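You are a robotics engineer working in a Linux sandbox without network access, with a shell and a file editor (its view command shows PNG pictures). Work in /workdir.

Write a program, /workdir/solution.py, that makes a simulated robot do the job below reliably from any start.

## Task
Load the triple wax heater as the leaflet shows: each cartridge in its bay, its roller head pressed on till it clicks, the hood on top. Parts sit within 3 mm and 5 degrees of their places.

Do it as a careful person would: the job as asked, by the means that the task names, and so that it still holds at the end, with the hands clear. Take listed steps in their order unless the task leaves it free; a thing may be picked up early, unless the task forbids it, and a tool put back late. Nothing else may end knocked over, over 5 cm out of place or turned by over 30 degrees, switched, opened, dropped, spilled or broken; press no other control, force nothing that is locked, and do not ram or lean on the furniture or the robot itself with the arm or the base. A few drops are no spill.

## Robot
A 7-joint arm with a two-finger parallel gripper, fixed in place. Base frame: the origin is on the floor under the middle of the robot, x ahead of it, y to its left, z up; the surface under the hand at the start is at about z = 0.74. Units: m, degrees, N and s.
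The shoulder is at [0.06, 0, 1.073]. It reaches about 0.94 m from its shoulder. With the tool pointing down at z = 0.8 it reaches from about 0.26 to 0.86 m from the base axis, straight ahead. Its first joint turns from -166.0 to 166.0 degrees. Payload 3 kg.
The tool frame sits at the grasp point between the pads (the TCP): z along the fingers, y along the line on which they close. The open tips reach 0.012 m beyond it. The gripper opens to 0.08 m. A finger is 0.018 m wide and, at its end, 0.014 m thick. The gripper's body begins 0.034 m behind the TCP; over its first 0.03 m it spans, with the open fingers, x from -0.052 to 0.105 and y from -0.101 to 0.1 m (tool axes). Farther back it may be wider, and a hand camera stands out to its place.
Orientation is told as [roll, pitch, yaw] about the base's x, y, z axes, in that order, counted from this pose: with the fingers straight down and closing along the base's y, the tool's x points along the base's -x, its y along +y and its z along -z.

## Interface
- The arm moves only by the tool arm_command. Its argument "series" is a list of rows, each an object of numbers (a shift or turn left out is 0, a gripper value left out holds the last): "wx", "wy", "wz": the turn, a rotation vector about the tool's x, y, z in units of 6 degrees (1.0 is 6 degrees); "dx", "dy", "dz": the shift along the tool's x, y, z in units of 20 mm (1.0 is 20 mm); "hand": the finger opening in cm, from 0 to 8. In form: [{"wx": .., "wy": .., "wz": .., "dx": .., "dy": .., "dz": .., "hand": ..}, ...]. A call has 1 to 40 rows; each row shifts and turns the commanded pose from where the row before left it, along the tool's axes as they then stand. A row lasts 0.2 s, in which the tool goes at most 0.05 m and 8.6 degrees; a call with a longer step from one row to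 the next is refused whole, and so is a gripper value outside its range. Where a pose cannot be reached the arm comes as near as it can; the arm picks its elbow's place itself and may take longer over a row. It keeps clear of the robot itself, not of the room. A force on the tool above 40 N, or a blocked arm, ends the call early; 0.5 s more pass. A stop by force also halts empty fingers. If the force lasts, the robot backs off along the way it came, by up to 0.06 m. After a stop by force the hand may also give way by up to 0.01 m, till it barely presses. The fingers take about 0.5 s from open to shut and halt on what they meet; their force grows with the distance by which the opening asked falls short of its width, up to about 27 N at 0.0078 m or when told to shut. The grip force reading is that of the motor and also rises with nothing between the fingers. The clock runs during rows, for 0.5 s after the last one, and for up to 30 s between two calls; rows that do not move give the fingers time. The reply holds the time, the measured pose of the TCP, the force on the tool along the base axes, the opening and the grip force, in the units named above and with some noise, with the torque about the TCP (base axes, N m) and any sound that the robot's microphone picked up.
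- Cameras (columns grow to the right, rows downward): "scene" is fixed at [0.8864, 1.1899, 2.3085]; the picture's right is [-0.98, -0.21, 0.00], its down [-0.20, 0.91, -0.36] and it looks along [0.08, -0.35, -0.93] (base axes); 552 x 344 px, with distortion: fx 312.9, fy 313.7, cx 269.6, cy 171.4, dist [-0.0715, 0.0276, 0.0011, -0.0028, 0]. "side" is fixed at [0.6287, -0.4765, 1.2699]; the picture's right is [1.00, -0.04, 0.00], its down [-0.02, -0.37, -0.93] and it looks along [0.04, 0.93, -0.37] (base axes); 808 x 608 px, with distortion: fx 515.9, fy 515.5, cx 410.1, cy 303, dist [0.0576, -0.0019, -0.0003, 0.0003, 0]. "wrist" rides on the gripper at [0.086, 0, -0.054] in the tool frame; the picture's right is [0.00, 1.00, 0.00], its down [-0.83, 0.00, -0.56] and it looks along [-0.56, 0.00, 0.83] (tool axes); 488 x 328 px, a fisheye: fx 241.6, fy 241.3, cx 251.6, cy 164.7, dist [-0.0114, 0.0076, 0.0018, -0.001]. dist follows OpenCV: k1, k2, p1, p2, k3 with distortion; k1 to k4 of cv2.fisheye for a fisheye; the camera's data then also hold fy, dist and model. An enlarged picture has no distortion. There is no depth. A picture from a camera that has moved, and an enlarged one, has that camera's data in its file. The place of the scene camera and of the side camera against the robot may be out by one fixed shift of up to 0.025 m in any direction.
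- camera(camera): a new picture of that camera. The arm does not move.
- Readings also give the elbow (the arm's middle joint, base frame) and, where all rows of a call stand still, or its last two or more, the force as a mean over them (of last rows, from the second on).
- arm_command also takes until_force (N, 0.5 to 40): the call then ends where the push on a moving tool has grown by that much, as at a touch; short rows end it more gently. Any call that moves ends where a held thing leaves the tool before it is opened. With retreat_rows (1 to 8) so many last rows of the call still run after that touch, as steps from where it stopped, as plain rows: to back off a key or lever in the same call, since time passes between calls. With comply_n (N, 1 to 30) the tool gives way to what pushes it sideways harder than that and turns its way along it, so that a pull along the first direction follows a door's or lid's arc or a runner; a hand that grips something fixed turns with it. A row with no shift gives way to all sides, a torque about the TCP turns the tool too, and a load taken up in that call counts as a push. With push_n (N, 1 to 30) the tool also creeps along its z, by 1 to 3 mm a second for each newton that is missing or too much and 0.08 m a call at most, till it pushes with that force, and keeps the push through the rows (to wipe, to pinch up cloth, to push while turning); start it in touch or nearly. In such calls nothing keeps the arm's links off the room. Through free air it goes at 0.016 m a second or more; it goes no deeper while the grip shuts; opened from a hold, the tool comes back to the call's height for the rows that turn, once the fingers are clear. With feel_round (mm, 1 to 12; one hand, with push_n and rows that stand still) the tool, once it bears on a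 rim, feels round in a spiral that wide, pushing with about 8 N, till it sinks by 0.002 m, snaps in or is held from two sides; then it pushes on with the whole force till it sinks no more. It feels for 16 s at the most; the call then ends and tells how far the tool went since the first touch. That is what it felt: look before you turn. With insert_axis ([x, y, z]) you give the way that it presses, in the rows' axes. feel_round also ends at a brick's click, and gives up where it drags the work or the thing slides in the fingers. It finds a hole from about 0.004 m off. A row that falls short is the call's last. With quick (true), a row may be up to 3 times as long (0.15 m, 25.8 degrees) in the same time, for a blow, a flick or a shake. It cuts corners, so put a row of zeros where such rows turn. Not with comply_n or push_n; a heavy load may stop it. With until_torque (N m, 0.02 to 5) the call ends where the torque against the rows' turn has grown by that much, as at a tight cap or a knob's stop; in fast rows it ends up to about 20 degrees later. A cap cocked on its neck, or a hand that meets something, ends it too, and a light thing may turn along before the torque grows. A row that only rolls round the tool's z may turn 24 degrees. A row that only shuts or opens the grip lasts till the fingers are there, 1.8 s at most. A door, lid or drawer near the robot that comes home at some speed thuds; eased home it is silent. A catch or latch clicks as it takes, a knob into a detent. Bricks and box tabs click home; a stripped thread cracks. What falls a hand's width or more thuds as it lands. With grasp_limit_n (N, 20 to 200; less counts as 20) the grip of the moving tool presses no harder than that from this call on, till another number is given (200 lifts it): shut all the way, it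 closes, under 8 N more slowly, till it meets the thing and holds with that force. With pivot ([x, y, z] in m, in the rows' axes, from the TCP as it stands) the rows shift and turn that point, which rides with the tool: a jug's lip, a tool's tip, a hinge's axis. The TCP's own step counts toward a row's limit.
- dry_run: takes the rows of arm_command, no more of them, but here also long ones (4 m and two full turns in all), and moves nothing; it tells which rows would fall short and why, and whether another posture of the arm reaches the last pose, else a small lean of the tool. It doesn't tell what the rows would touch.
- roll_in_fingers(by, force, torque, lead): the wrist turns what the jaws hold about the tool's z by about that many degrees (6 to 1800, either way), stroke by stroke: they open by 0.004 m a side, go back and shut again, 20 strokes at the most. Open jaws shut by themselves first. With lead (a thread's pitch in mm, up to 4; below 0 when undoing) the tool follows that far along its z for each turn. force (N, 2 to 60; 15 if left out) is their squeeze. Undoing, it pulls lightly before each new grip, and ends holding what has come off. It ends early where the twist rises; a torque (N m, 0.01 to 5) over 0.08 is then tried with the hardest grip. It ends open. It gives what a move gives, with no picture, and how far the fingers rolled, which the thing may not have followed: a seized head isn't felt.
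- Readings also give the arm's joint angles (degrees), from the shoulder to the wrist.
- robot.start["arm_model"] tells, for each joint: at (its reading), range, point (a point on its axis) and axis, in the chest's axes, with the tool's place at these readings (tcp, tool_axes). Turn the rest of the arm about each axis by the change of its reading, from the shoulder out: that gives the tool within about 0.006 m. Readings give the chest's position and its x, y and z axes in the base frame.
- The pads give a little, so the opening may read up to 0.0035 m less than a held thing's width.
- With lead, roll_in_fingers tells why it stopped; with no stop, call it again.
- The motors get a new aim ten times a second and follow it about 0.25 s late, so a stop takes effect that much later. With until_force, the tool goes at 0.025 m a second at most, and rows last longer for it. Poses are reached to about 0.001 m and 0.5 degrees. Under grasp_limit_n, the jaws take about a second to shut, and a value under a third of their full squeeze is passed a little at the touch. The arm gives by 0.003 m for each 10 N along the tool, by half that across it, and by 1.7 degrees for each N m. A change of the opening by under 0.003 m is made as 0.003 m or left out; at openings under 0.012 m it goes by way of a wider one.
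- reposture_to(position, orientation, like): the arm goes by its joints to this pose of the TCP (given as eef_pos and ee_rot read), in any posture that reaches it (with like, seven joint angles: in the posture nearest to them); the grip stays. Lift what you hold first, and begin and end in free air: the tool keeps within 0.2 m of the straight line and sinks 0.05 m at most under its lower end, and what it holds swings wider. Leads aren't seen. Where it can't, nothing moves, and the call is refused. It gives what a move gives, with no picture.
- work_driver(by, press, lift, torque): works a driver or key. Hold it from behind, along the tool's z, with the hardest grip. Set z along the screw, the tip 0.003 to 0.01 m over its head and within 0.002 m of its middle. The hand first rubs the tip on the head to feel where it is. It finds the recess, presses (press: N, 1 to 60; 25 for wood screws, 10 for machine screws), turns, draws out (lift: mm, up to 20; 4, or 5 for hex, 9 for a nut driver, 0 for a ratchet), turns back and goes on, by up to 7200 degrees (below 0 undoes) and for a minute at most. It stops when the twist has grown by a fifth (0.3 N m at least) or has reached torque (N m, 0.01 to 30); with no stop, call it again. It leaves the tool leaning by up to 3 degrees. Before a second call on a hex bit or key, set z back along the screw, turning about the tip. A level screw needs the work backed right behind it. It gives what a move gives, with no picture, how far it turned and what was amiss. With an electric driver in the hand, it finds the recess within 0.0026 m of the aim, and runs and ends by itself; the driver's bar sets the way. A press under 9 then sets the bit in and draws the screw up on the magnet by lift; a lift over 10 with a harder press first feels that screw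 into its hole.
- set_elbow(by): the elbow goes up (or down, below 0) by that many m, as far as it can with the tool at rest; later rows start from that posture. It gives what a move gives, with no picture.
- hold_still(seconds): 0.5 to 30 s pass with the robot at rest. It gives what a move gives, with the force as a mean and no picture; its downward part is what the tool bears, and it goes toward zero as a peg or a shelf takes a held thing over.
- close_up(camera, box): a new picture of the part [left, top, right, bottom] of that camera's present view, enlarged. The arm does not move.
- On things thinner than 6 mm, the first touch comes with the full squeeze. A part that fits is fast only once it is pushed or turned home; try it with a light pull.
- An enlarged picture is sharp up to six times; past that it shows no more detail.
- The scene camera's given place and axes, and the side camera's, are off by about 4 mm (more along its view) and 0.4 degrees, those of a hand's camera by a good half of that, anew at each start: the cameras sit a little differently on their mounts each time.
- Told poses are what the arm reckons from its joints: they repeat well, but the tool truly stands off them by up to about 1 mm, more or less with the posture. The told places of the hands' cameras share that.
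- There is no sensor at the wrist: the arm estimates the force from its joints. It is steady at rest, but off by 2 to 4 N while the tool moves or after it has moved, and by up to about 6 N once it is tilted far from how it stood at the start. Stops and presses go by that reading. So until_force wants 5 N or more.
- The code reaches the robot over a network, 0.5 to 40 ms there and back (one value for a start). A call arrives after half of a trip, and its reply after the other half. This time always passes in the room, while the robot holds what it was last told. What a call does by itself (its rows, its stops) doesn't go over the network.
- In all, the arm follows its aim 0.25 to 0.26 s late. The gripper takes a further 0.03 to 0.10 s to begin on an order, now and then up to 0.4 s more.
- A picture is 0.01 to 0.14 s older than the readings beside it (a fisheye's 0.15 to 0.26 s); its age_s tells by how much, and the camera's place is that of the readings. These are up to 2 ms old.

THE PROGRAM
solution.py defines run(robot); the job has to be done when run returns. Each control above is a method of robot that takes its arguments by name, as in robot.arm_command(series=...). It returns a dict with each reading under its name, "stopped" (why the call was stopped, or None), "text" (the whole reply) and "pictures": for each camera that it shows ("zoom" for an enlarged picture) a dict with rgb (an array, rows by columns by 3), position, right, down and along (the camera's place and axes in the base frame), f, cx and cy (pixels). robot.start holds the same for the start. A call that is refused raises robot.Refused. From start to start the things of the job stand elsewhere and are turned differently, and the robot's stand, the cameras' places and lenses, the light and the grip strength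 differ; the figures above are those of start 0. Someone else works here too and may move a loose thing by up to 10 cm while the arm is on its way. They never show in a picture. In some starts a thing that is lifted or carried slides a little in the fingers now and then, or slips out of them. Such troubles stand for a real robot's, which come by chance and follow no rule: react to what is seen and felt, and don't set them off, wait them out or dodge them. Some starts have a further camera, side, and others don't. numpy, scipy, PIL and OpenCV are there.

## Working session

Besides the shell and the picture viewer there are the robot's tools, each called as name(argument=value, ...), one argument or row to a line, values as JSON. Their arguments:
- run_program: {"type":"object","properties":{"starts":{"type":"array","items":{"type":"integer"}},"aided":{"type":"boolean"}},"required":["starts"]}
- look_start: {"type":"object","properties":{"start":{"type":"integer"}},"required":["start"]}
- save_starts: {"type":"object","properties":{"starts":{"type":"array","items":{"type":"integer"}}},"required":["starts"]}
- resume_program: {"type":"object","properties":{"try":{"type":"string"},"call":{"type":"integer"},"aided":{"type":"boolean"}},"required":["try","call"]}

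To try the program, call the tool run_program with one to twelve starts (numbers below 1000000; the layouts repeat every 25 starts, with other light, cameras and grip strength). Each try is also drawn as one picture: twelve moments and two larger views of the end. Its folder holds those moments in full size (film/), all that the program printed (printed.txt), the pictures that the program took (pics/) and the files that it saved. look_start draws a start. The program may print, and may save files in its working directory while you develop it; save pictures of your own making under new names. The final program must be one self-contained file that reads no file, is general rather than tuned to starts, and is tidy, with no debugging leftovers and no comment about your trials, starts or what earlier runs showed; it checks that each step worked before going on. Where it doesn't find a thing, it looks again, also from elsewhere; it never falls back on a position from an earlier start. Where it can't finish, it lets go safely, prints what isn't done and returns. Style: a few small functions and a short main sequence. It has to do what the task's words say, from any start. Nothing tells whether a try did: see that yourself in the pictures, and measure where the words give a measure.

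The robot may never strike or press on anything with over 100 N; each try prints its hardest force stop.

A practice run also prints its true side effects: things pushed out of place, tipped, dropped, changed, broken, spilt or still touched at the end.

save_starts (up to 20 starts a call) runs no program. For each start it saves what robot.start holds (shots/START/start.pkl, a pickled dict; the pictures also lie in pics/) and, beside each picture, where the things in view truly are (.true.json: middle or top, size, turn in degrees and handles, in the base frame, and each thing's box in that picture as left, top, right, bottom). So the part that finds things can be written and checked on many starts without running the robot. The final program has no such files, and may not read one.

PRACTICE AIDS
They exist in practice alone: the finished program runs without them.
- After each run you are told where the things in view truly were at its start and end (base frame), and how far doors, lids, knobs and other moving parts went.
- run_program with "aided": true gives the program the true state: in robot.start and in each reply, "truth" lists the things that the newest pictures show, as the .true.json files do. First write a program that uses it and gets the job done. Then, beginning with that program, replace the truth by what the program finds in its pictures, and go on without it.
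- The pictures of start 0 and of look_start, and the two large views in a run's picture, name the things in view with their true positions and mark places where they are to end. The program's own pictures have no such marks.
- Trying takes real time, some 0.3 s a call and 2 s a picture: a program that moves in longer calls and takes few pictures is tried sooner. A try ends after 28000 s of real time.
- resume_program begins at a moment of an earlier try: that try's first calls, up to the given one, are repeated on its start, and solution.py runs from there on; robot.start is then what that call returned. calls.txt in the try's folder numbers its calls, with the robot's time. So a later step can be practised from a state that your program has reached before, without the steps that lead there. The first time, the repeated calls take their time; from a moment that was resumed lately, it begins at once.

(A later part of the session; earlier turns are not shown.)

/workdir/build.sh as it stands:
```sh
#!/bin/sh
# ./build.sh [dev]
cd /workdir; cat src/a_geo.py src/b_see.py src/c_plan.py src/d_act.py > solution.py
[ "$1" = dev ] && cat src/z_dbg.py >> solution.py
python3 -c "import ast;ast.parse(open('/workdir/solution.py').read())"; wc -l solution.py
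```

```bash
cd /workdir && cat src/c_plan.py
```

```text
# ---------------------------------------------------------------- planning

HOVER = 0.075
POINT = Shape([block(2, 2, -1, 1, UNSEEN)])


class Kinematics:
    """The arm's model. Joint angles are in degrees, one posture to a row."""

    def __init__(self, start):
        model, chest = start["arm_model"], np.array(start["chest position"])
        self.zero, (self.low, self.high) = np.array(model["at"]), np.array(model["range"]).T
        self.axes, self.points = unit(np.array(model["axis"])), model["point"] + chest
        self.tool = frame(Rotation.from_matrix(np.transpose(model["tool_axes"])).as_matrix(), model["tcp"] + chest)

    def chain(self, joints):
        """The tool's pose, and a point on each joint's axis, and these axes."""
        link, points, axes = np.eye(4), [], []
        for axis, point, angle in zip(self.axes, self.points, np.radians(joints - self.zero).T):
            turned = rotation(angle[:, None] * axis)
            link = link @ frame(turned, point - turned @ point)
            points.append(link[:, :3, :3] @ point + link[:, :3, 3])
            axes.append(link[:, :3, :3] @ axis)
        return link @ self.tool, np.stack(points, 1), np.stack(axes, 1)

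    def solve(self, hands, seed=None):
        """Postures for hand poses, with the elbow on top or as in the seed, and the degrees they keep from any limit."""
        heading, yaw = azimuth(hands[:, :3, 3]), hands @ HAND_DOWN
        yaw = np.degrees(np.arctan2(yaw[:, 1, 0] - yaw[:, 0, 1], yaw[:, 0, 0] + yaw[:, 1, 1]))
        joints = np.outer(heading, [1, 0, 0, 0, 0, 0, 1]) - np.outer(yaw, [0, 0, 0, 0, 0, 0, 1]) + [0, 20, 0, 105, 0, 55, 0]
        joints = joints if seed is None else joints * 0 + seed
        for _ in range(14):
            tool, points, axes = self.chain(joints)
            miss, axes[:, 2] = difference(hands, tool), 0
            slopes = np.concatenate([np.cross(axes, tool[:, None, :3, 3] - points), axes], 2)
            step = np.linalg.solve(slopes @ slopes.swapaxes(1, 2) + 3e-4 * np.eye(7), slopes @ miss[..., None])[..., 0]
            joints = joints + np.degrees(step / np.maximum(abs(step).max(1, keepdims=True) / 0.5, 1))
        if seed is None:
            joints[:, 6] = (joints[:, 6] - self.low[6] + 16) % 360 + self.low[6] - 16
        return joints, np.minimum(joints - self.low, self.high - joints).min(1) * (norm(miss) < 5e-4)


def gaps(poses, shape, things, far=0.05):
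    """How far a shape stays from the things at each of its poses, up to far; by separating axes between their boxes."""
    result = np.full(len(poses), far)
    own, own_halves = poses[:, None] @ shape.boxes[0], shape.boxes[1]
    for thing in things:
        for box, halves in zip(inverse(thing.pose @ thing.shape.boxes[0]), thing.shape.boxes[1]):
            centres = own[..., :3, 3] @ box[:3, :3].T + box[:3, 3]
            pose, piece = np.nonzero(norm((abs(centres) - halves).clip(0)) - norm(own_halves) < result[:, None])
            sides = (box[:3, :3] @ own[pose, piece, :3, :3]).swapaxes(1, 2)
            crossed = np.cross(sides[:, :, None], np.eye(3)).reshape(-1, 9, 3)
            axes = np.concatenate([sides, sides * 0 + np.eye(3), unit(crossed)], 1)
            apart = (abs(axes @ centres[pose, piece, :, None])[..., 0] - abs(axes) @ halves
                     - (abs(axes @ sides.swapaxes(1, 2)) * own_halves[piece, None]).sum(2))
            np.minimum.at(result, pose, apart.max(1))
    return result


def arm_gaps(kinematics, joints, things):
    """How far the wrist and the forearm stay from the things and the table, up to 5 cm."""
    points = kinematics.chain(joints)[1]
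    balls = (points[:, 6], 0.06), (points[:, 5], 0.075), (0.65 * points[:, 5] + 0.35 * points[:, 3], 0.09)
    return np.min([np.minimum(gaps(frame(position=centre), POINT, things, radius + 0.05), centre[:, 2] - TABLE_Z) - radius
                   for centre, radius in balls], 0)


def crowding(gap, least, tight):
    """A cost that is 1 at a tight gap and endless below the least one."""
    return np.where(gap < least, np.inf, (tight / np.maximum(gap, 1e-4)) ** 2)


def lean_costs(hands, limit=72):
    lean = tilt(hands @ HAND_DOWN)
    return np.where(lean < limit, (lean / 60) ** 2, np.inf)


def stance_costs(kinematics, hands, opening, things, costs, strictness=1.0):
    """The costs, plus what speaks against bringing the hand straight down to each pose."""
    shape = hand_shape(opening)
    costs = costs + crowding(shape.lowest(hands) - TABLE_Z, 0.002 * (4 * strictness - 3), 0.002) + lean_costs(hands, 80 - 8 * strictness)
    for height, least in ((0, 0.0015), (0.02, 0.0015), (0.045, 0.0015), (HOVER, 0.004)):
        live = np.flatnonzero(np.isfinite(costs))
        costs[live] += crowding(gaps(shift(z=height) @ hands[live], shape, things), least * strictness, 0.003)
    for height in (0, HOVER):
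        live = np.flatnonzero(np.isfinite(costs))
        if len(live):
            joints, room = kinematics.solve(shift(z=height) @ hands[live])
            from_straight = np.minimum(joints[:, 3] - 30, joints[:, 5])
            costs[live] += crowding(np.minimum(room, from_straight), 10 * strictness, 12)
            costs[live] += crowding(arm_gaps(kinematics, joints, things), 0.005 * strictness, 0.01)
    return costs


def free_spots(scene, part, count=6):
    """Roomy places near a part, well inside the table and within easy reach, each with its cost."""
    points = np.stack(np.meshgrid(np.arange(-0.6, 0.8, 0.04), np.arange(-0.7, 0.7, 0.04), [TABLE_Z]), -1).reshape(-1, 3)
    reach = norm((points - SHOULDER)[:, :2])
    points = points[(scene.inset(points) > 0.1) & (reach > 0.38) & (reach < 0.68)]
    room = gaps(frame(position=points), POINT, scene.known(part), 0.2)
    costs = crowding(room, 0.04, 0.09) + 2 * norm(points - part.centre) + crowding(scene.inset(points), 0, 0.13)
    best = np.argsort(costs)[:count]
    return points[best], costs[best]


@dataclass(eq=False)
class Move:
    """How a part is to be held (the hand's pose in its frame, width and opening in mm), and where it is to go."""
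    part: Part
    grasp: np.ndarray = None
    width: float = 0.0
    opening: int = 0
    goal: np.ndarray = None
    seats: bool = False
    drags: bool = False
    cost: float = np.inf

    def grip(self):
        return Grip(self.width, self.grasp[None], np.zeros(1))


def cheapest(moves):
    return min(moves, key=lambda move: move.cost)


def best_goal(kinematics, scene, part, held, opening, goals, **kind):
    """The cheapest move that brings a part, held by one of the grasps, to the goal that goes with that grasp."""
    costs = stance_costs(kinematics, goals @ held.grasps, opening, scene.known(part), held.costs)
    if not np.isfinite(costs).any():
        return Move(part)
    best = costs.argmin()
    return Move(part, held.grasps[best], held.width, opening, goals[best], cost=costs[best], **kind)


def seating(kinematics, scene, part, held, opening):
    """The best move into a part's seat; a hard push wants a nearly upright hand."""
    lean = tilt(held.grasps @ HAND_DOWN)
    chosen = np.flatnonzero(lean < (19 if part.force > 10 else 40)).repeat(2)
    goals, grasps = scene.heater.pose @ part.seat @ ACROSS[np.arange(len(chosen)) % 2], held.grasps[chosen]
    costs = (held.costs + (lean / 20) ** 2)[chosen]
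    costs += crowding(gaps(goals @ grasps, hand_shape(held.width), scene.known(part)), 0.0003, 0.0003)
    return best_goal(kinematics, scene, part, Grip(held.width, grasps, costs), opening, goals, seats=True)


def setting_down(kinematics, scene, part, held, opening):
    """The best move onto a free spot of the table. A part that is left lying must be easy to stand up from there."""
    stands, costs = (np.array(column) for column in zip(*part.stands, (frame(part.pose[:3, :3]), AS_IT_IS)))
    stands = shift(z=-part.shape.lowest(stands)) @ stands
    hands = stands[:, None] @ held.grasps
    costs = costs[:, None] + held.costs + 9 * abs(hands[..., 2, 1]) + crowding(hand_shape(opening).lowest(hands), 0.0022, 0.002)
    spots, spot_costs = free_spots(scene, part)
    best = np.argsort((costs + lean_costs(hands)).ravel())[:5]
    best, spot, yaw = (index.ravel() for index in np.meshgrid(best, range(len(spots)), np.arange(0, 360, 20)))
    stand, grasp = np.unravel_index(best, costs.shape)
    goals, things = frame(position=spots[spot]) @ turn("z", yaw) @ stands[stand], scene.known(part)
    costs = costs[stand, grasp] + spot_costs[spot] + 0.1 * norm(difference(goals, part.pose)[:, 3:])
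    costs += crowding(gaps(goals, part.shape, things), 0.015, 0.02)
    lying = tilt(goals) > 45
    toward_top = turn("z", np.degrees(np.arctan2(goals[lying, 1, 2], goals[lying, 0, 2])) + 180) @ turn("y", -33)
    raising = frame(position=part.shape.centre(goals[lying]) + 0.02 * UP) @ toward_top @ HAND_DOWN
    costs[lying] = stance_costs(kinematics, raising, 80, things, costs[lying])
    return best_goal(kinematics, scene, part, Grip(held.width, held.grasps[grasp], costs), opening, goals)


def placing(kinematics, scene, part, held, opening, due):
    """The best move for a part that is held by one of the grasps: into its seat if it is due, or else onto the table."""
    move = seating(kinematics, scene, part, held, opening) if due and held.width == part.grips[0].width else Move(part)
    if move.cost > held.costs.min() + UPRIGHT:
        move = cheapest([move, setting_down(kinematics, scene, part, held, opening)])
    return move


def reach_costs(kinematics, scene, part, hands, opening, costs, hand):
    """The costs, plus what speaks against reaching for a part in these ways: travel, crowding and earlier mishaps."""
    away = difference(shift(z=HOVER) @ hands, hand)
    costs = costs + 0.1 * norm(away[:, 3:]) + 0.7 * ~is_near(away)
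    costs += sum(5 * is_near(difference(hands, mishap) / 2) for mishap in part.mishaps)
    return stance_costs(kinematics, hands, opening, scene.known(part), costs)


def best_pick(kinematics, scene, part, hand, due):
    """The best way to pick a part up and to bring it nearer to its seat."""
    moves = [Move(part)]
    for option, slack in ((option, slack) for option in part.grips for slack in (20, 9)):
        hands, opening = part.pose @ option.grasps, round(option.width + slack)
        live = np.flatnonzero(np.isfinite(lean_costs(hands)) & (abs(hands[:, 2, 1]) < 0.6))
        costs = option.costs[live] + crowding(gaps(hands[live], hand_shape(opening), [part]), 0.002, 0.003)
        costs = reach_costs(kinematics, scene, part, hands[live], opening, costs, hand)
        if costs.min(initial=np.inf) < cheapest(moves).cost:
            held = Grip(option.width, option.grasps[live[np.isfinite(costs)]], costs[np.isfinite(costs)])
            moves.append(placing(kinematics, scene, part, held, opening, due))
    return cheapest(moves)


def free_share(part, poses, things):
    """For each of its poses, the share of a part's upright grasps that are clear of the things."""
    clear = []
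    for option in part.grips:
        shape, hands = hand_shape(option.width + 14), part.pose @ option.grasps
        for grasp in option.grasps[(tilt(hands @ HAND_DOWN) < 25) & (shape.lowest(hands) > TABLE_Z + 0.002)][::13]:
            clear.append(gaps(poses @ grasp, shape, things, 0.005) > 0.004)
    return np.sum(clear, 0) / max(len(clear), 1)


def best_nudge(kinematics, scene, part, hand):
    """The best way to push a part into the open with shut fingers, out of many that are drawn at random."""
    pushes = np.vstack([turn("z", np.arange(0, 360, 15))[:, :3, 0] * length for length in (0.03, 0.06, 0.1)])
    goals, things, shut = frame(position=pushes) @ part.pose, scene.known(part), hand_shape(0)
    centres = part.shape.centre(goals)
    costs = 10 * (1 - abs(unit(pushes) @ part.pose[:3, :3]).max(1)) + 20 * norm(pushes) - 8 * np.sqrt(free_share(part, goals, things))
    costs += 60 * (norm((centres - SHOULDER)[:, :2]) - 0.7).clip(0) + crowding(scene.inset(centres), 0.05, 0.05)
    for share in (0.25, 0.5, 0.75, 1):
        costs += 3 * (gaps(frame(position=share * pushes + 0.003 * UP) @ part.pose, part.shape, things) <= 0)
    push, height = RANDOM.integers(len(pushes), size=60000), RANDOM.choice([0.004, 0.013], 60000)
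    spots = part.centre - RANDOM.uniform(0.015, part.shape.radius + 0.025, (len(push), 1)) * unit(pushes[push])
    hands = frame(rotation(RANDOM.normal(0, [0.5, 0.5, 0], (len(push), 3))), spots) @ turn("z", RANDOM.uniform(0, 360, len(push)))
    hands = hands @ HAND_DOWN @ shift(z=-0.0122)
    hands = shift(z=TABLE_Z + height - shut.lowest(hands)) @ hands
    live = (abs(gaps(hands, shut, [part], 0.01) - 0.005) < 0.002) & (gaps(shift(z=0.02) @ hands, shut, [part], 0.01) > 0.003)
    hands, push, costs = hands[live], push[live], (costs[push] + 50 * height)[live]
    for share in (0, 0.25, 0.5, 0.75):
        costs += crowding(gaps(frame(position=share * pushes[push]) @ hands, shut, things, 0.01), 0.0015, 0.002)
    live = np.isfinite(costs)
    costs = reach_costs(kinematics, scene, part, hands[live], 0, costs[live] + 2 * lean_costs(hands[live], 60), hand)
    return best_goal(kinematics, scene, part, Grip(0, inverse(part.pose) @ hands[live], costs), 0, goals[push[live]])


def best_drag(kinematics, scene, part, hand):
    """The best way to draw a part that lies far out toward the robot, with shut fingers that bear on its top."""
    side, lean, spin, height = (index.ravel() for index in np.meshgrid(
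        np.arange(-30, 31, 15), np.arange(10, 61, 5), np.arange(0, 360, 90), np.arange(0.01, 0.08, 0.002)))
    heading = azimuth(part.centre)
    hands = frame(position=part.centre + np.outer(height, UP)) @ turn("z", heading + side) @ turn("y", -lean)
    hands = hands @ turn("z", spin) @ HAND_DOWN @ shift(z=-0.0122)
    hands = hands[abs(gaps(hands, hand_shape(0), [part]) - 0.004) < 0.001]
    hands, turned = hands.repeat(5, 0), np.tile([-40, -20, 0, 20, 40], len(hands))
    goals = frame(position=-0.07 * turn("z", heading + turned)[:, :3, 0]) @ part.pose
    costs = (turned / 40) ** 2 + 5 * (gaps(shift(z=0.003) @ goals, part.shape, scene.known(part)) <= 0)
    costs = reach_costs(kinematics, scene, part, hands, 0, costs, hand)
    return best_goal(kinematics, scene, part, Grip(0, inverse(part.pose) @ hands, costs), 0, goals, drags=True)


def next_move(kinematics, scene, due, hand):
    """A move for the first due part that can be taken; else one that brings it nearer, moves a neighbour or nudges it."""
    far = [part for part in due if part in scene.cartridges and norm((part.centre - SHOULDER)[:2]) > 0.75]
    near = [other for other in scene.known() if isinstance(other, Part) and other not in due and not other.moved
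            and gaps(other.pose[None], other.shape, due, 0.1)[0] < 0.08]
    moves = chain((best_pick(kinematics, scene, part, hand, True) for part in due),
                  (best_drag(kinematics, scene, part, hand) for part in far),
                  (best_pick(kinematics, scene, part, hand, False) for part in sorted(near, key=lambda part: part is not scene.hood)))
    move = next((move for move in moves if move.goal is not None), None)
    return move or cheapest(best_nudge(kinematics, scene, part, hand) for part in due)


def is_near(steps):
    return (norm(steps[..., :3]) < 0.02) & (norm(steps[..., 3:]) < 0.2)


def path_through(kinematics, postures):
    """Postures along straight lines in joint space that ease out and in, spaced so that each step fits in a row."""
    path = [postures[:1]]
    for start, end in zip(postures, postures[1:]):
        hands = kinematics.chain(np.linspace(start, end, 9))[0]
        steps = difference(hands[1:], hands[:-1])
        count = int(8 * max(norm(steps[:, :3]).max() / 0.028, norm(steps[:, 3:]).max() / 0.09)) + 1
        path.append(start + np.outer((1 - np.cos(np.arange(1, count + 1) * np.pi / count)) / 2, end - start))
    return np.vstack(path)


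def routes(kinematics, joints, ends, loads, things):
    """Hand paths between two poses that are clear of the things, best first. Loads are shapes with their place in the hand."""
    start, goal = kinematics.solve(ends[:1], joints)[0][0], kinematics.solve(ends[1:])[0][0]
    outward = (ends[:, :3, 3] - SHOULDER) * [1, 1, 0]
    found = []
    for rise, reach in [(None, None)] + [(rise, reach) for rise in (0, 0.04, 0.09, 0.15, 0.24) for reach in (1, 0.55)]:
        postures = [start, goal]
        if rise is not None:
            vias = ends.copy()
            vias[:, :3, 3] -= unit(outward) * (norm(outward) - reach).clip(0)[:, None]
            vias[:, 2, 3] = ends[:, 2, 3].max() + rise
            vias, room = kinematics.solve(vias, np.array(postures))
            if room.min() <= 0:
                continue
            postures[1:1] = vias
        path = path_through(kinematics, np.array(postures))
        hands = kinematics.chain(path)[0]
        gap = arm_gaps(kinematics, path, things)
        for shape, place in loads:
            gap = np.min([gap, gaps(hands @ place, shape, things), shape.lowest(hands @ place) - TABLE_Z], 0)
        if gap.min() > min(0.012, 0.7 * gap[0], 0.7 * gap[-1]) or gap.min() == gap[0]:
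            found.append((len(path) / 30 + 3 * (rise or 0) + crowding(gap.clip(0.003), 0, 0.012).sum() / 3, hands))
    return [hands for _, hands in sorted(found, key=lambda route: route[0])]
```

```bash
cd /workdir && cat src/d_act.py; cat src/z_dbg.py
```

```text
# ---------------------------------------------------------------- the arm


class Surprise(Exception):
    """Something is not as planned; the things named have to be found anew."""

    def __init__(self, what, *lost):
        super().__init__(what)
        self.lost = lost


def station(heading, reach, height, spin):
    """A pose of the hand, pointing down, by its place round the shoulder."""
    return shift(*SHOULDER) @ turn("z", heading) @ shift(reach, 0, height) @ turn("z", spin) @ HAND_DOWN


class Arm:
    """Moves the robot, and keeps its last reading and the move for which it holds a part."""

    def __init__(self, robot):
        self.robot, self.reading, self.kinematics, self.held = robot, robot.start, Kinematics(robot.start), None
        self.lens, self.heard_click = robot.start["pictures"]["wrist"], False
        self.camera_place = inverse(self.pose) @ camera_pose(self.lens)

    @property
    def pose(self):
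        turned = Rotation.from_euler("xyz", self.reading["ee_rot"], degrees=True).as_matrix()
        return frame(turned, self.reading["eef_pos"]) @ HAND_DOWN

    @property
    def opening(self):
        return round(1000 * self.reading["grip_width"])

    def rows(self, hands):
        steps = inverse(np.concatenate([self.pose[None], hands[:-1]])) @ hands
        values = np.c_[steps[:, :3, 3] / 0.02, np.degrees(rotation_vector(steps[:, :3, :3])) / 6]
        return [dict(zip(("dx", "dy", "dz", "wx", "wy", "wz"), map(float, row))) for row in values]

    def command(self, rows, **options):
        """Run rows; true if they were stopped early."""
        for first in range(0, len(rows), 40):
            self.reading = self.robot.arm_command(series=rows[first:first + 40], **options)
            self.heard_click |= "snap" in self.reading["text"]
            if self.held and ("left the tool" in str(self.reading["stopped"]) or self.opening < self.held.width / 2):
                part, self.held = self.held.part, None
                raise Surprise(f"the {part.name} slipped out of the fingers", part)
            if self.reading["stopped"]:
                return True
        return False

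    def grip(self, opening):
        self.command([{"hand": min(opening, 80) / 10}])

    def line(self, goal, until_force=9):
        """Go straight to a pose, slowly and only until a touch if a force is given; returns how far it stays short."""
        step = difference(goal, self.pose)
        count = int(max(norm(step[:3]) / 0.015, norm(step[3:]) / 0.07)) + 1
        hands = nudged(self.pose, np.outer(np.r_[np.linspace(0, 1, count + 1)[1:], 1], step))
        self.command(self.rows(hands), **({"until_force": until_force} if until_force else {}))
        return norm(difference(goal, self.pose)[:3])

    def rise(self, height=HOVER):
        self.line(shift(z=height) @ self.pose, None)

    def feel_round(self):
        self.command([{}] * 5, push_n=7, feel_round=5, insert_axis=(-UP @ self.pose[:3, :3]).tolist())

    def can_follow(self, hands):
        sparse = hands[::-max(2, len(hands) // 30 + 1)][::-1]
        try:
            return "every row is in reach" in self.robot.dry_run(series=self.rows(sparse))["text"]
        except self.robot.Refused:
            return False

    def route(self, scene, goal):
        """Poses that lead to a goal through free air, or None."""
        loads, part = [(hand_shape(self.opening), np.eye(4))], self.held and self.held.part
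        if part:
            loads.append((part.shape, inverse(self.held.grasp)))
        found = routes(self.kinematics, self.reading["joint angles"], np.array([self.pose, goal]), loads, scene.known(part))
        return next((hands for hands in found if self.can_follow(hands[1:])), None)

    def unwind(self):
        """Rise high above the table and take up an easy posture."""
        self.rise(max(1.1 - self.pose[2, 3], 0))
        heading = float(azimuth(self.pose[:3, 3]))
        hand = station(heading, 0.45, 1.15, 0)
        if self.pose[2, 3] > 1.03:
            with suppress(self.robot.Refused):
                self.reading = self.robot.reposture_to(position=hand[:3, 3].tolist(), orientation=[0, 0, heading],
                                                       like=self.kinematics.solve(hand[None])[0][0].tolist())

    def travel(self, scene, goal):
        if abs(self.reading["joint angles"][2]) > 35 and self.reading["joint angles"][1] > 10:
            self.reading = self.robot.set_elbow(by=0.3)
        hands = self.route(scene, goal)
        if hands is None:
            self.unwind()
            hands = self.route(scene, goal)
        if hands is None:
            raise Surprise("the arm has no clear way")
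        if self.command(self.rows(hands[[*range(1, len(hands)), -1]])) or not is_near(difference(goal, self.pose)):
            raise Surprise("the arm was held up on its way")

    def view(self, scene, thing=None):
        """A picture of the wrist camera; enlarged round a thing if one is given, or None if that is out of sight."""
        if thing is None:
            reply = self.robot.camera(camera="wrist")
        else:
            box = self.box_round(thing, self.pose)
            if box is None:
                return None
            reply = self.robot.close_up(camera="wrist", box=box)
        picture = next(iter(reply["pictures"].values()))
        if scene.balance is None:
            scene.set_balance(picture["rgb"])
        return View(picture, Thing("hand", hand_shape(self.opening), self.pose), scene)

    def box_round(self, thing, hand):
        local = apply(inverse(hand @ self.camera_place), thing.centre[None])[0]
        angle, (height, width) = np.arctan2(norm(local[:2]), local[2]), self.lens["rgb"].shape[:2]
        pixel = [self.lens["cx"], self.lens["cy"]] + self.lens["f"] * angle * unit(local[:2])
        if angle > 0.91 or not 15 < pixel[1] < height - 50 or norm(local) > 0.75:
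            return None
        half = np.clip(self.lens["f"] * (thing.shape.radius + 0.025) / norm(local), 30, 160)
        return [int(edge) for edge in np.r_[pixel - half, pixel + half].clip(0, [width, height] * 2)]


# ---------------------------------------------------------------- looking

STATIONS = ((46, 0.68, 1.12, -90), (24, 0.5, 1.15, 0), (-18, 0.5, 1.15, 0), (-38, 0.66, 1.12, 90))
OTHER_STATIONS = ((36, 0.6, 1.18, -70), (10, 0.58, 1.2, 0), (-6, 0.42, 1.12, 0), (-30, 0.58, 1.18, 70))


def table_heading(picture):
    """The azimuth of the table's middle, from a picture of the scene camera."""
    v, u = np.mgrid[:picture["rgb"].shape[0], :picture["rgb"].shape[1]]
    camera = camera_pose(picture)
    rays = np.dstack([u - picture["cx"], v - picture["cy"], u * 0 + picture["f"]]) @ camera[:3, :3].T
    points = camera[:3, 3] + rays * (TABLE_Z - camera[2, 3]) / rays[..., 2:]
    patches, _ = ndimage.label(table_pixels(picture["rgb"]) & (norm(points[..., :2]) < 1.2))
    return azimuth(points[patches == np.bincount(patches.ravel())[1:].argmax() + 1].mean(0))


def find_roughly(scene, views):
    """Find all things in whole pictures, beginning where they were last seen. Returns those that are newly found."""
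    for thing in scene.known():
        pose, quality = fitted(thing, thing.pose, views)
        thing.pose = pose if sum(quality) > 0.8 * sum(thing.quality) else None
    lost = [thing for thing in scene.things if thing.pose is None]
    for thing in lost:
        pose, thing.quality = find(thing, views, likely_spots(thing, views), 3, 4 * thing.shape.flat)
        thing.pose, thing.views = pose if sum(thing.quality) > 0.5 else None, views
        if thing is scene.heater and thing.pose is not None and not scene.calibrated:
            calibrate(scene, [thing])
    return [thing for thing in lost if thing.pose is not None and thing not in scene.fixtures]


def find_closely(scene, things, wide_views):
    """Settle the poses of things by their close-ups, and the first time the camera's place as well."""
    for thing in things:
        spot = apply(thing.pose, probes(thing.shape, thing.shape.colours[0])[0]).mean(0)
        known = fitted(thing, thing.pose, thing.views)
        fits = [known] if sum(known[1]) > 1.6 else [known, find(thing, thing.views, [spot], 8, 8)]
        thing.pose, quality = max(fits, key=lambda fit: sum(fit[1]))
        if sum(quality) < 0.8:
            thing.pose = None
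        elif thing is scene.heater:
            thing.pose = thing.pose @ turn("z", 180 * (label_side(thing) < 0))
            thing.views = thing.views + wide_views
    if not scene.calibrated and scene.heater.pose is not None:
        calibrate(scene, [thing for thing in things if thing.pose is not None], wide_views)
        scene.calibrated = True
    for thing in scene.known():
        if thing in scene.fixtures:
            thing.pose = refine(thing, thing.pose, wide_views, (12, 8, 6, 4, 3))
        thing.quality = match(thing, thing.pose, wide_views)


def survey(arm, scene, stations):
    """Look the table over from above: whole pictures on the way out, close-ups of what was missing on the way back."""
    heading = table_heading(arm.robot.start["pictures"]["scene"])
    hands = [station(heading + side, *place) @ turn("y", 3.5) for side, *place in stations]
    hands = hands[::1 if azimuth(arm.pose[:3, 3]) > heading else -1]
    views = []
    arm.grip(80)
    for hand in hands:
        arm.travel(scene, hand)
        views.append(arm.view(scene))
    if scene.outline is None:
        scene.map_table(views)
    found = find_roughly(scene, views)
    for thing in found:
        thing.views = []
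    for hand in hands[::-1]:
        in_sight = [thing for thing in found if arm.box_round(thing, hand)]
        if in_sight:
            arm.travel(scene, hand)
        for thing in in_sight:
            thing.views += filter(None, [arm.view(scene, thing)])
    find_closely(scene, [thing for thing in found if thing.views], views)
    for thing in scene.things:
        thing.views = []
    scene.in_doubt = False


def look(arm, scene, part):
    """A whole picture and a close-up of a part, after making sure that nothing round about has gone."""
    views = list(filter(None, [arm.view(scene), arm.view(scene, part)]))
    near = [thing for thing in scene.known(part) if norm(thing.centre - arm.pose[:3, 3]) < 0.45]
    gone = [thing for thing in near if match(thing, thing.pose, views[:1])[0] < -0.2]
    if gone:
        raise Surprise(f"the {gone[0].name} has moved", *gone)
    return views


def is_fair(fit, shaded=False):
    """Whether close views do show a thing where it was fitted. Colours count for little in the hand's shadow."""
    return sum(fit[1]) > (0.65 if shaded else 1.05) and fit[1][1] > 0.6


def accept(thing, fit, shaded=False):
    if not is_fair(fit, shaded):
        raise Surprise(f"the {thing.name} is not as expected", thing)
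    thing.pose = fit[0]


def look_at_loose(arm, scene, part):
    """Measure a loose part. One view tells its distance poorly, so it is held to the table or a board if it fits there."""
    views = look(arm, scene, part)
    free = improved(part, part.pose, views, 8)
    on_board = part.shape.lowest(part.pose) + part.shape.lowest(free[0]) > 2 * TABLE_Z + BOARD
    pose = levelled(part.pose) if tilt(part.pose) < 12 else free[0]
    pose = shift(z=TABLE_Z + BOARD * on_board - part.shape.lowest(pose)) @ pose
    resting = improved(part, pose, views, 16, tether(pose, frame(position=part.shape.centre(pose)), RESTING))
    accept(part, resting if merit(resting) > merit(free) - 0.06 else free)


def look_at_held(arm, scene, move):
    """Measure how the held part sits in the fingers, and the heater if it is to go there.

    The hood's clear walls tell its attitude poorly, so only a clearly better fit counts as a turn in the fingers."""
    part, hand = move.part, arm.pose
    part.pose = hand @ inverse(move.grasp)
    views = look(arm, scene, part)
    fit = improved(part, part.pose, views, 25, tether(part.pose, hand, BY_KNOB if part is scene.hood else IN_FINGERS))
    if part is scene.hood:
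        unturned = fitted(part, part.pose, views, tether(part.pose, hand, UNTURNED))
        fit = unturned if merit(unturned) > merit(fit) - 0.06 else fit
    accept(part, fit, shaded=True)
    move.grasp = inverse(part.pose) @ hand
    if move.seats:
        accept(scene.heater, improved(scene.heater, scene.heater.pose, views, 3), shaded=True)
        move.goal = seat_near(scene, part)


def seat_near(scene, part):
    """The part's seat, facing the way that the part does."""
    return max(scene.heater.pose @ part.seat @ ACROSS, key=lambda seat: seat[:3, 0] @ part.pose[:3, 0])


# ---------------------------------------------------------------- handling


def approach(arm, scene, due):
    """Bring the hand over the part that is to move next; returns the move once a look from there bears it out."""
    seen = None
    for _ in range(6):
        move = next_move(arm.kinematics, scene, due, arm.pose)
        if move.goal is None:
            raise Surprise(f"there is no way to take the {move.part.name}", move.part)
        hand = move.part.pose @ move.grasp
        if abs(arm.opening - move.opening) > 2:
            arm.grip(move.opening)
        if move.part is seen and is_near(difference(shift(z=HOVER) @ hand, arm.pose)):
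            arm.line(shift(z=0.05) @ hand, None)
            return move
        move.part.mishaps.append(hand)
        arm.travel(scene, shift(z=HOVER) @ hand)
        move.part.mishaps.pop()
        look_at_loose(arm, scene, move.part)
        seen = move.part
    raise Surprise(f"no grasp of the {seen.name} holds up to a look", seen)


def slide(arm, move):
    """Slide a part along with the shut fingers, which stand behind it or bear on its top."""
    if move.drags:
        arm.line(shift(z=-0.012) @ arm.pose, 6)
        arm.line(shift(z=-0.0025) @ arm.pose, None)
    way = difference(move.goal, move.part.pose)
    arm.line(nudged(arm.pose, way), 15)
    arm.line(nudged(arm.pose, -0.005 * unit(way)))


def take(arm, move):
    """Lower the hand round the part, shut it, and lift the part; or slide the part, if that is the move."""
    part, hand = move.part, move.part.pose @ move.grasp
    part.mishaps.append(hand)
    if arm.line(hand) > 0.004:
        raise Surprise(f"the hand met something on its way down to the {part.name}", part)
    part.moved = True
    if move.width == 0:
        slide(arm, move)
        raise Surprise(f"the {part.name} has been slid aside", part)
    arm.grip(0)
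    if not -5 < arm.opening - move.width < 3 or arm.line(shift(z=0.02) @ hand, 7) > 0.005:
        arm.line(hand)
        arm.grip(move.opening)
        raise Surprise(f"the {part.name} does not come up as planned", part)
    part.mishaps.pop()
    arm.held = move
    arm.rise(HOVER - 0.02)


def carry(arm, scene, due):
    """Bring the held part over its goal, which is chosen anew if it no longer suits the way the part sits in the fingers."""
    for _ in range(4):
        move = arm.held
        above = shift(z=HOVER + move.part.depth * move.seats)
        arm.travel(scene, above @ move.goal @ move.grasp)
        look_at_held(arm, scene, move)
        held = move.grip()
        suits = np.isfinite(stance_costs(arm.kinematics, move.goal @ held.grasps, move.opening, scene.known(move.part), held.costs, 0.5))
        if suits[0] and is_near(difference(above @ move.goal @ move.grasp, arm.pose)):
            return move
        if not suits[0]:
            other = placing(arm.kinematics, scene, move.part, held, move.opening, move.part in due)
            arm.held = move if other.goal is None else other
    raise Surprise(f"there is no way to place the {move.part.name}")


def let_go(arm, move):
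    """Take the load off the hand, open it and rise."""
    arm.held = None
    if arm.reading["force"][2] > 6:
        arm.rise((arm.reading["force"][2] - 3) / 2000)
    arm.grip(move.opening)
    arm.rise()


def set_down(arm, move):
    arm.line(shift(z=0.03) @ move.goal @ move.grasp, None)
    arm.line(shift(z=-0.0005) @ move.goal @ move.grasp, 6)
    let_go(arm, move)
    move.part.pose = levelled(move.goal) if tilt(move.goal) < 45 else move.goal


def line_up(arm, scene, move, twist):
    """Bring the held part just over its seat, by sight; returns the pose that the hand has once the part is home."""
    part, over = move.part, shift(z=move.part.depth + 0.007)
    for _ in range(3):
        if arm.line(over @ move.goal @ move.grasp) > 0.012:
            raise Surprise(f"the {part.name} met something on its way down", scene.heater)
        look_at_held(arm, scene, move)
        if norm(difference(over @ move.goal, part.pose) * [1, 1, 0.3, 0.05, 0.05, 0.05]) < 0.002:
            break
    hand = move.goal @ turn("z", twist) @ move.grasp
    arm.line(over @ hand)
    return hand


def push(arm, part, hand):
    """Push down toward a pose, and as far beyond as the arm gives; returns how far the hand stays above it."""
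    arm.line(shift(z=-0.002 - part.force / 2600) @ hand, part.force)
    return arm.pose[2, 3] - hand[2, 3]


def push_home(arm, scene, move):
    """Push the held part into its seat. If it lands on the rim, feel round for the seat; failing that, look again."""
    part = move.part
    for twist in (0, 0.7, -0.7):
        hand = line_up(arm, scene, move, twist)
        proud = push(arm, part, hand)
        if proud > part.depth - part.bite:
            arm.feel_round()
            proud = push(arm, part, shift(z=hand[2, 3] - arm.pose[2, 3]) @ arm.pose)
        if proud < part.depth - part.bite:
            let_go(arm, move)
            part.pose = shift(z=max(proud, 0)) @ move.goal
            return
        arm.rise(0.01 + max(arm.reading["force"][2], 0) / 2000)
    raise Surprise(f"the {part.name} does not go into its seat")


def is_started(scene, part):
    """Whether a part has gone so far into its seat that it is to be pressed, and no longer pulled."""
    seat = seat_near(scene, part)
    off, size = difference(part.pose, seat), part.shape.radius
    return norm((part.centre - part.shape.centre(seat))[:2]) < 0.005 and norm(off[3:]) * size < 0.008 and off[2] < part.depth - 0.002


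def press(arm, scene, part):
    """Press on a part's top with the fingertips; returns how far it then stands above its seat."""
    seat = seat_near(scene, part)
    top = seat @ shift(z=(part.shape.corners[:, 2] + part.shape.swell).max() + 0.0122) @ ACROSS @ HAND_DOWN
    hand = min(top, key=lambda hand: norm(difference(hand, arm.pose)[3:]))
    arm.grip(0)
    arm.travel(scene, shift(z=part.depth + 0.02) @ hand)
    arm.line(shift(z=-0.02) @ hand, 34)
    proud = arm.pose[2, 3] - hand[2, 3]
    arm.rise()
    return proud


def looks_home(arm, scene, part):
    """Whether the pictures show a part all the way down in its seat."""
    if not arm.box_round(part, arm.pose):
        return False
    views = look(arm, scene, part)
    accept(scene.heater, improved(scene.heater, scene.heater.pose, views, 3), shaded=True)
    seat = seat_near(scene, part)
    fit = improved(part, seat, views, 8, tether(seat, seat, IN_SEAT))
    return is_fair(fit) and fit[0][2, 3] - seat[2, 3] < 0.0022


def settle(arm, scene, part):
    """Make sure that a part which has gone into its seat is home, a head with its click, by pressing it if need be."""
    home = looks_home(arm, scene, part) and (arm.heard_click or part not in scene.heads)
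    home = home or part is not scene.hood and any(abs(press(arm, scene, part)) < 0.0025 for _ in range(2))
    if home:
        scene.mount_on_heater(part)
        arm.heard_click = False
    return home


def recover(arm, scene):
    """Get the hand free and empty: a held part is set down on a free spot, or else where it is."""
    move = arm.held
    with suppress(Surprise):
        arm.rise()
        if move:
            move.part.pose = arm.pose @ inverse(move.grasp)
            safe = setting_down(arm.kinematics, scene, move.part, move.grip(), move.opening)
            if safe.goal is not None:
                arm.travel(scene, shift(z=HOVER) @ safe.goal @ move.grasp)
    if arm.held:
        arm.held = None
        arm.line(shift(z=TABLE_Z - 0.01 - move.part.shape.lowest(arm.pose @ inverse(move.grasp))) @ arm.pose, 6)
        let_go(arm, move)
    if move:
        move.part.pose = None


def advance(arm, scene, due):
    """One step toward getting the due parts into their seats."""
    if scene.in_doubt:
        survey(arm, scene, STATIONS)
    if any(thing.pose is None for thing in due + [scene.heater]):
        survey(arm, scene, OTHER_STATIONS)
    found = [part for part in due if part.pose is not None]
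    if not found or scene.heater.pose is None:
        raise Surprise("not all that is needed is in sight")
    if any(is_started(scene, part) and settle(arm, scene, part) for part in found):
        return
    take(arm, approach(arm, scene, sorted(found, key=lambda part: not part.moved)))
    move = carry(arm, scene, found)
    if move.seats:
        push_home(arm, scene, move)
    else:
        set_down(arm, move)


def load_heater(arm, scene):
    """Work through the leaflet's steps; after a surprise, get free and look the table over again."""
    surprises = 0
    for _ in range(90):
        steps = [[part for part in parts if part in scene.things] for parts in (scene.cartridges, scene.heads, [scene.hood])]
        if not any(steps) or surprises > 20:
            return
        try:
            advance(arm, scene, next(filter(None, steps)))
        except Surprise as surprise:
            print(f"Looking again: {surprise}.")
            recover(arm, scene)
            scene.in_doubt, surprises = True, surprises + 1
            for thing in surprise.lost:
                thing.pose = None


def run(robot):
    arm, scene = Arm(robot), Scene()
    load_heater(arm, scene)
    recover(arm, scene)
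    left = [thing.name for thing in scene.things if isinstance(thing, Part)]
    print(f"Not installed: {', '.join(left)}." if left else "The heater is loaded.")


# ---- development hooks (not part of the final program)
import pickle, time, traceback, resource
LOG, _T0 = [], time.time()
_KEYS = {'roller': 'roller head board', 'cartridge': 'cartridge board', 'heater': 'triple'}
_TRUTH, _OUT, _print = {}, [], print
def print(*a, **k): _OUT.append(' '.join(map(str, a)))
def _note(*a): print('[%4.0f]' % _ARM[0].reading['clock'], *a, flush=True)
def _err(t):
    k = t.name.split()[0]; k = _KEYS.get(k, k)
    g = next((v for n, v in _TRUTH.items() if k in n), None)
    if g is None or t.pose is None: return ''
    c = t.pose @ np.r_[0, 0, g['size'][2] / 2, 1]; yaw = np.degrees(np.arctan2(t.pose[1, 0], t.pose[0, 0]))
    return 'err(%.1f %.1f %.1f y%.1f t%.1f)' % (*(c[:3] - g['centre']) * 1e3, (yaw - g['yaw'] + 90) % 180 - 90, tilt(t.pose) - g['tilt'])
_ARM, _SC = [], []
class _Robot:
    def __init__(s, r): s.r, s.start, s.Refused, s.n = r, r.start, r.Refused, 0
    def __getattr__(s, name):
        def call(**kw):
            r = getattr(s.r, name)(**kw); s.n += 1
            for t in r.get('truth') or []: _TRUTH[t['name']] = t
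            if r.get('pictures'):
                a, sc = _ARM[0], _SC[0]
                pc = next(iter(r['pictures'].values()))
                LOG.append(dict(pic=dict(pc, rgb=cv2.imencode('.png', pc['rgb'])[1]), r={k: v for k, v in a.reading.items() if k != 'pictures'}, truth=r.get('truth'), n=s.n,
                                poses={t.name: t.pose for t in sc.things}, mount=sc.mount, balance=sc.balance, held=a.held and (a.held.part.name, a.held.grasp), tag=name))
            heard = [l for l in r['text'].split('\n') if l.startswith('heard')]
            if name == 'dry_run':
                if 'every row is in reach' not in r['text']: _note('DRY', r['text'][:150].replace('\n', ' '))
            elif name == 'reposture_to': _note('UNWIND', _ARM[0].reading['joint angles'], '->', r['joint angles'], r['stopped'])
            elif name == 'set_elbow': _note('elbow', _ARM[0].reading['joint angles'], '->', r['joint angles'], r['stopped'])
            elif heard or r.get('stopped'): _note('  #%d' % s.n, heard, str(r.get('stopped'))[:60], r.get('force'))
            return r
        return call
def _wrap(name, before=None, after=None):
    f = globals()[name]
    def g(*a, **k):
        if before: before(*a, **k)
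        r = f(*a, **k)
        if after: after(r, *a, **k)
        return r
    globals()[name] = g
_Arm, _Scene = Arm, Scene
def Arm(robot): _ARM.append(_Arm(_Robot(robot))); return _ARM[0]
def Scene(): _SC.append(_Scene()); return _SC[0]
def _after_survey(r, arm, sc, st):
    _note('survey #%d' % arm.robot.n, 'mount', np.round(difference(sc.mount, np.eye(4)) * np.repeat([1e3, 57.3], 3), 1))
    for t in sc.things: print('        ', t.name, 'None' if t.pose is None else '%s t%.0f q%.2f %.2f %s' % (np.round(t.centre, 3), tilt(t.pose), *t.quality, _err(t)))
_wrap('survey', after=_after_survey)
def _acc(thing, fit, shaded=False):
    old = thing.pose; d = difference(fit[0], old); thing.pose = fit[0]; e = _err(thing); thing.pose = old
    _note('   look L%d #%d %s q%.2f %.2f d%.1fmm %.1fdeg %s' % (len(LOG), _ARM[0].robot.n, thing.name, *fit[1], norm(thing.shape.centre(fit[0]) - thing.centre) * 1e3, norm(d[3:]) * 57.3, e))
_wrap('accept', before=_acc)
_improved, _LAST = improved, [None]
def improved(*a): _LAST[0] = _improved(*a); return _LAST[0]
def _home(r, arm, sc, p):
    if _LAST[0]: _note('   seat L%d %s %s q%.2f %.2f dz %.1f click %s' % (len(LOG), p.name, r, *_LAST[0][1], (_LAST[0][0][2, 3] - seat_near(sc, p)[2, 3]) * 1e3, arm.heard_click))
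_wrap('looks_home', before=lambda *a: _LAST.__setitem__(0, None), after=_home)
def _mv(m): return '%s t%.0f c%.1f w%d/%d l%.0f>%.0f %s' % (m.part.name, tilt(m.part.pose), m.cost, m.width, m.opening, tilt(m.part.pose @ m.grasp @ HAND_DOWN), tilt(m.goal @ m.grasp @ HAND_DOWN), 'SEAT' if m.seats else 't%.0f %s' % (tilt(m.goal), np.round(m.goal[:2, 3], 2)))
_wrap('take', before=lambda arm, m: _note('TAKE #%d' % arm.robot.n, _mv(m), 'q', np.round(arm.reading['joint angles'])), after=lambda r, arm, m: _note('   holds', arm.opening, arm.reading['gripper_force']))
def _let(arm, m):
    goal = seat_near(_SC[0], m.part) if m.seats else m.goal
    d = difference(arm.pose @ inverse(m.grasp), goal); _note('   let go #%d' % arm.robot.n, 'off', np.round(d[:3] @ goal[:3, :3] * 1e3, 1), np.round(d[3:] @ goal[:3, :3] * 57.3, 1), arm.reading['force'])
_wrap('let_go', before=_let)
_wrap('push', after=lambda r, arm, p, h: _note('   push -> %.1f' % (r * 1e3)))
_wrap('settle', after=lambda r, arm, sc, p: _note('SEATED' if r else 'NOT HOME', p.name))
_wrap('press', after=lambda r, arm, sc, p: _note('   PRESS -> %.1f' % (r * 1e3)))
_N = [0]
class _Enough(Exception): pass
def _cap(arm, sc):
    _N[0] += 1
    if _N[0] > MAX_SURPRISES or arm.reading['clock'] > 1600: raise _Enough
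_wrap('recover', before=_cap)
MAX_SURPRISES = 9
_run = run
def run(robot):
    try: _run(robot)
    except _Enough: print('DEV CAP; left:', [t.name for t in _SC[0].things if isinstance(t, Part)])
    except Exception: traceback.print_exc(); print(traceback.format_exc())
    finally:
        pickle.dump(LOG, open('log.pkl', 'wb')); open('full.txt', 'w').write('\n'.join(_OUT))
        _print('\n'.join(l for l in _OUT if l.startswith(('Looking', 'The heater', 'Not inst', 'DEV'))), 'real %.0f cpu %.0f rss %.0f' % (time.time() - _T0, time.process_time(), resource.getrusage(resource.RUSAGE_SELF).ru_maxrss / 1024))
```

```bash
cd /workdir && ./build.sh dev && cp -r src src_018 && cat t_mv.py && cat show.sh && free -m
```

```text
1647 solution.py
from t_plan import *
GOOD=[25,26,27,28,29,31,32,33,35,39,41,46]
def case(s,k):
    rng=np.random.default_rng(1000*s+k); sc=scene_of(s); st=pickle.load(open('shots/%d/start.pkl'%(s%25),'rb')); K=Kinematics(st); hand=tcp_of(st)
    parts=sc.cartridges+sc.heads+[sc.hood]; p=parts[k%7]; grp=[g for g in (sc.cartridges,sc.heads,[sc.hood]) if p in g][0]
    for q in parts[:parts.index(grp[0])]+[g for g in grp if g is not p and rng.random()<.6]: sc.mount_on_heater(q)
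    if p in sc.heads: rests=[turn('x',a) for a in (0,90,-90,110,-110,120,-120)]+[turn('y',90),turn('y',-121)]
    elif p in sc.cartridges: rests=[turn('x',90),turn('x',-90),turn('y',90),turn('x',0)]
    else: rests=[turn('x',0),turn('x',90)]
    rest=rests[rng.integers(len(rests))]; mode=(k//7)%3
    for _ in range(2000):
        if mode==0: pose=frame(position=rng.uniform(.03,.1)*turn('z',rng.uniform(0,360))[:3,0])@p.pose
        else:
            c=sc.heater.centre if mode==1 else (p.centre+sc.heater.centre)/2
            pose=shift(*(c[:2]+rng.uniform(-.2,.2,2)))@turn('z',rng.uniform(0,360))@rest; pose=shift(z=TABLE_Z-p.shape.lowest(pose))@pose
        if mode==0 and gaps(shift(z=-.006)@pose[None],p.shape,sc.fixtures)[0]>0: pose=shift(z=TABLE_Z-p.shape.lowest(pose))@pose
        if mode==1 and gaps(pose[None],p.shape,[sc.heater],.1)[0]>.07: continue
        if gaps(shift(z=.002)@pose[None],p.shape,sc.known(p))[0]>0 and sc.inset(p.shape.centre(pose))>.04 and norm((p.shape.centre(pose)-SHOULDER)[:2])<.87: break
    else: return None
    p.pose=pose; return sc,K,hand,p
def trial(a):
    s,k=a; c=case(s,k)
    if not c: return
    sc,K,hand,p=c; out='(%d,%d) %s t%.0f r%.2f:'%(s,k,p.name,tilt(p.pose),norm((p.centre-SHOULDER)[:2])); kinds=[]; t0=time.process_time()
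    for n in range(8):
        m=next_move(K,sc,[p],hand)
        if m.goal is None: return 'NONE '+out+' '.join(kinds)
        kinds.append(('seat' if m.seats else 'drag' if m.drags else 'nudge' if m.width==0 else 'up' if tilt(m.goal)<45 else 'put')+('' if m.part is p else '('+m.part.name+')'))
        if m.seats or (m.part is p and m.width and tilt(m.goal)<45): break
        m.part.pose=m.goal; m.part.moved=True
        if m.part in sc.heads and m.width and abs(tilt(m.goal)-100)<1:
            q=m.goal@turn('x',10*np.sign(m.goal[2,1])); m.part.pose=shift(z=TABLE_Z-p.shape.lowest(q))@q
    else: out='LOOP '+out
    return out+' '.join(kinds)+' %.0fs'%(time.process_time()-t0)
if __name__=='__main__':
    from multiprocessing import Pool
    jobs=eval(sys.argv[1]); jobs=[(s,k) for s in GOOD for k in jobs] if isinstance(jobs,range) else jobs
    R=[r for r in Pool(2).map(trial,jobs,2) if r]
    for r in R:
        if 'NONE' in r or 'LOOP' in r or len(sys.argv)>2: print(r)
    print(len(R),'nudge',sum('nudge' in r for r in R),'drag',sum('drag' in r for r in R),'bad',[eval(r.split()[1]) for r in R if r[:4] in('NONE','LOOP')])
#!/bin/sh
# ./show.sh RUN : condensed log
grep -v -e 'look L.*heater q0.[5-9]' -e rested runs/$1/full.txt | sed -e 's/stopped in row \([0-9]*\): the force on the tool changed by as much a/touch r\1/' | cut -c1-170
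               total        used        free      shared  buff/cache   available
Mem:            3984         341        3519          13         350        3643
Swap:              0           0           0
```

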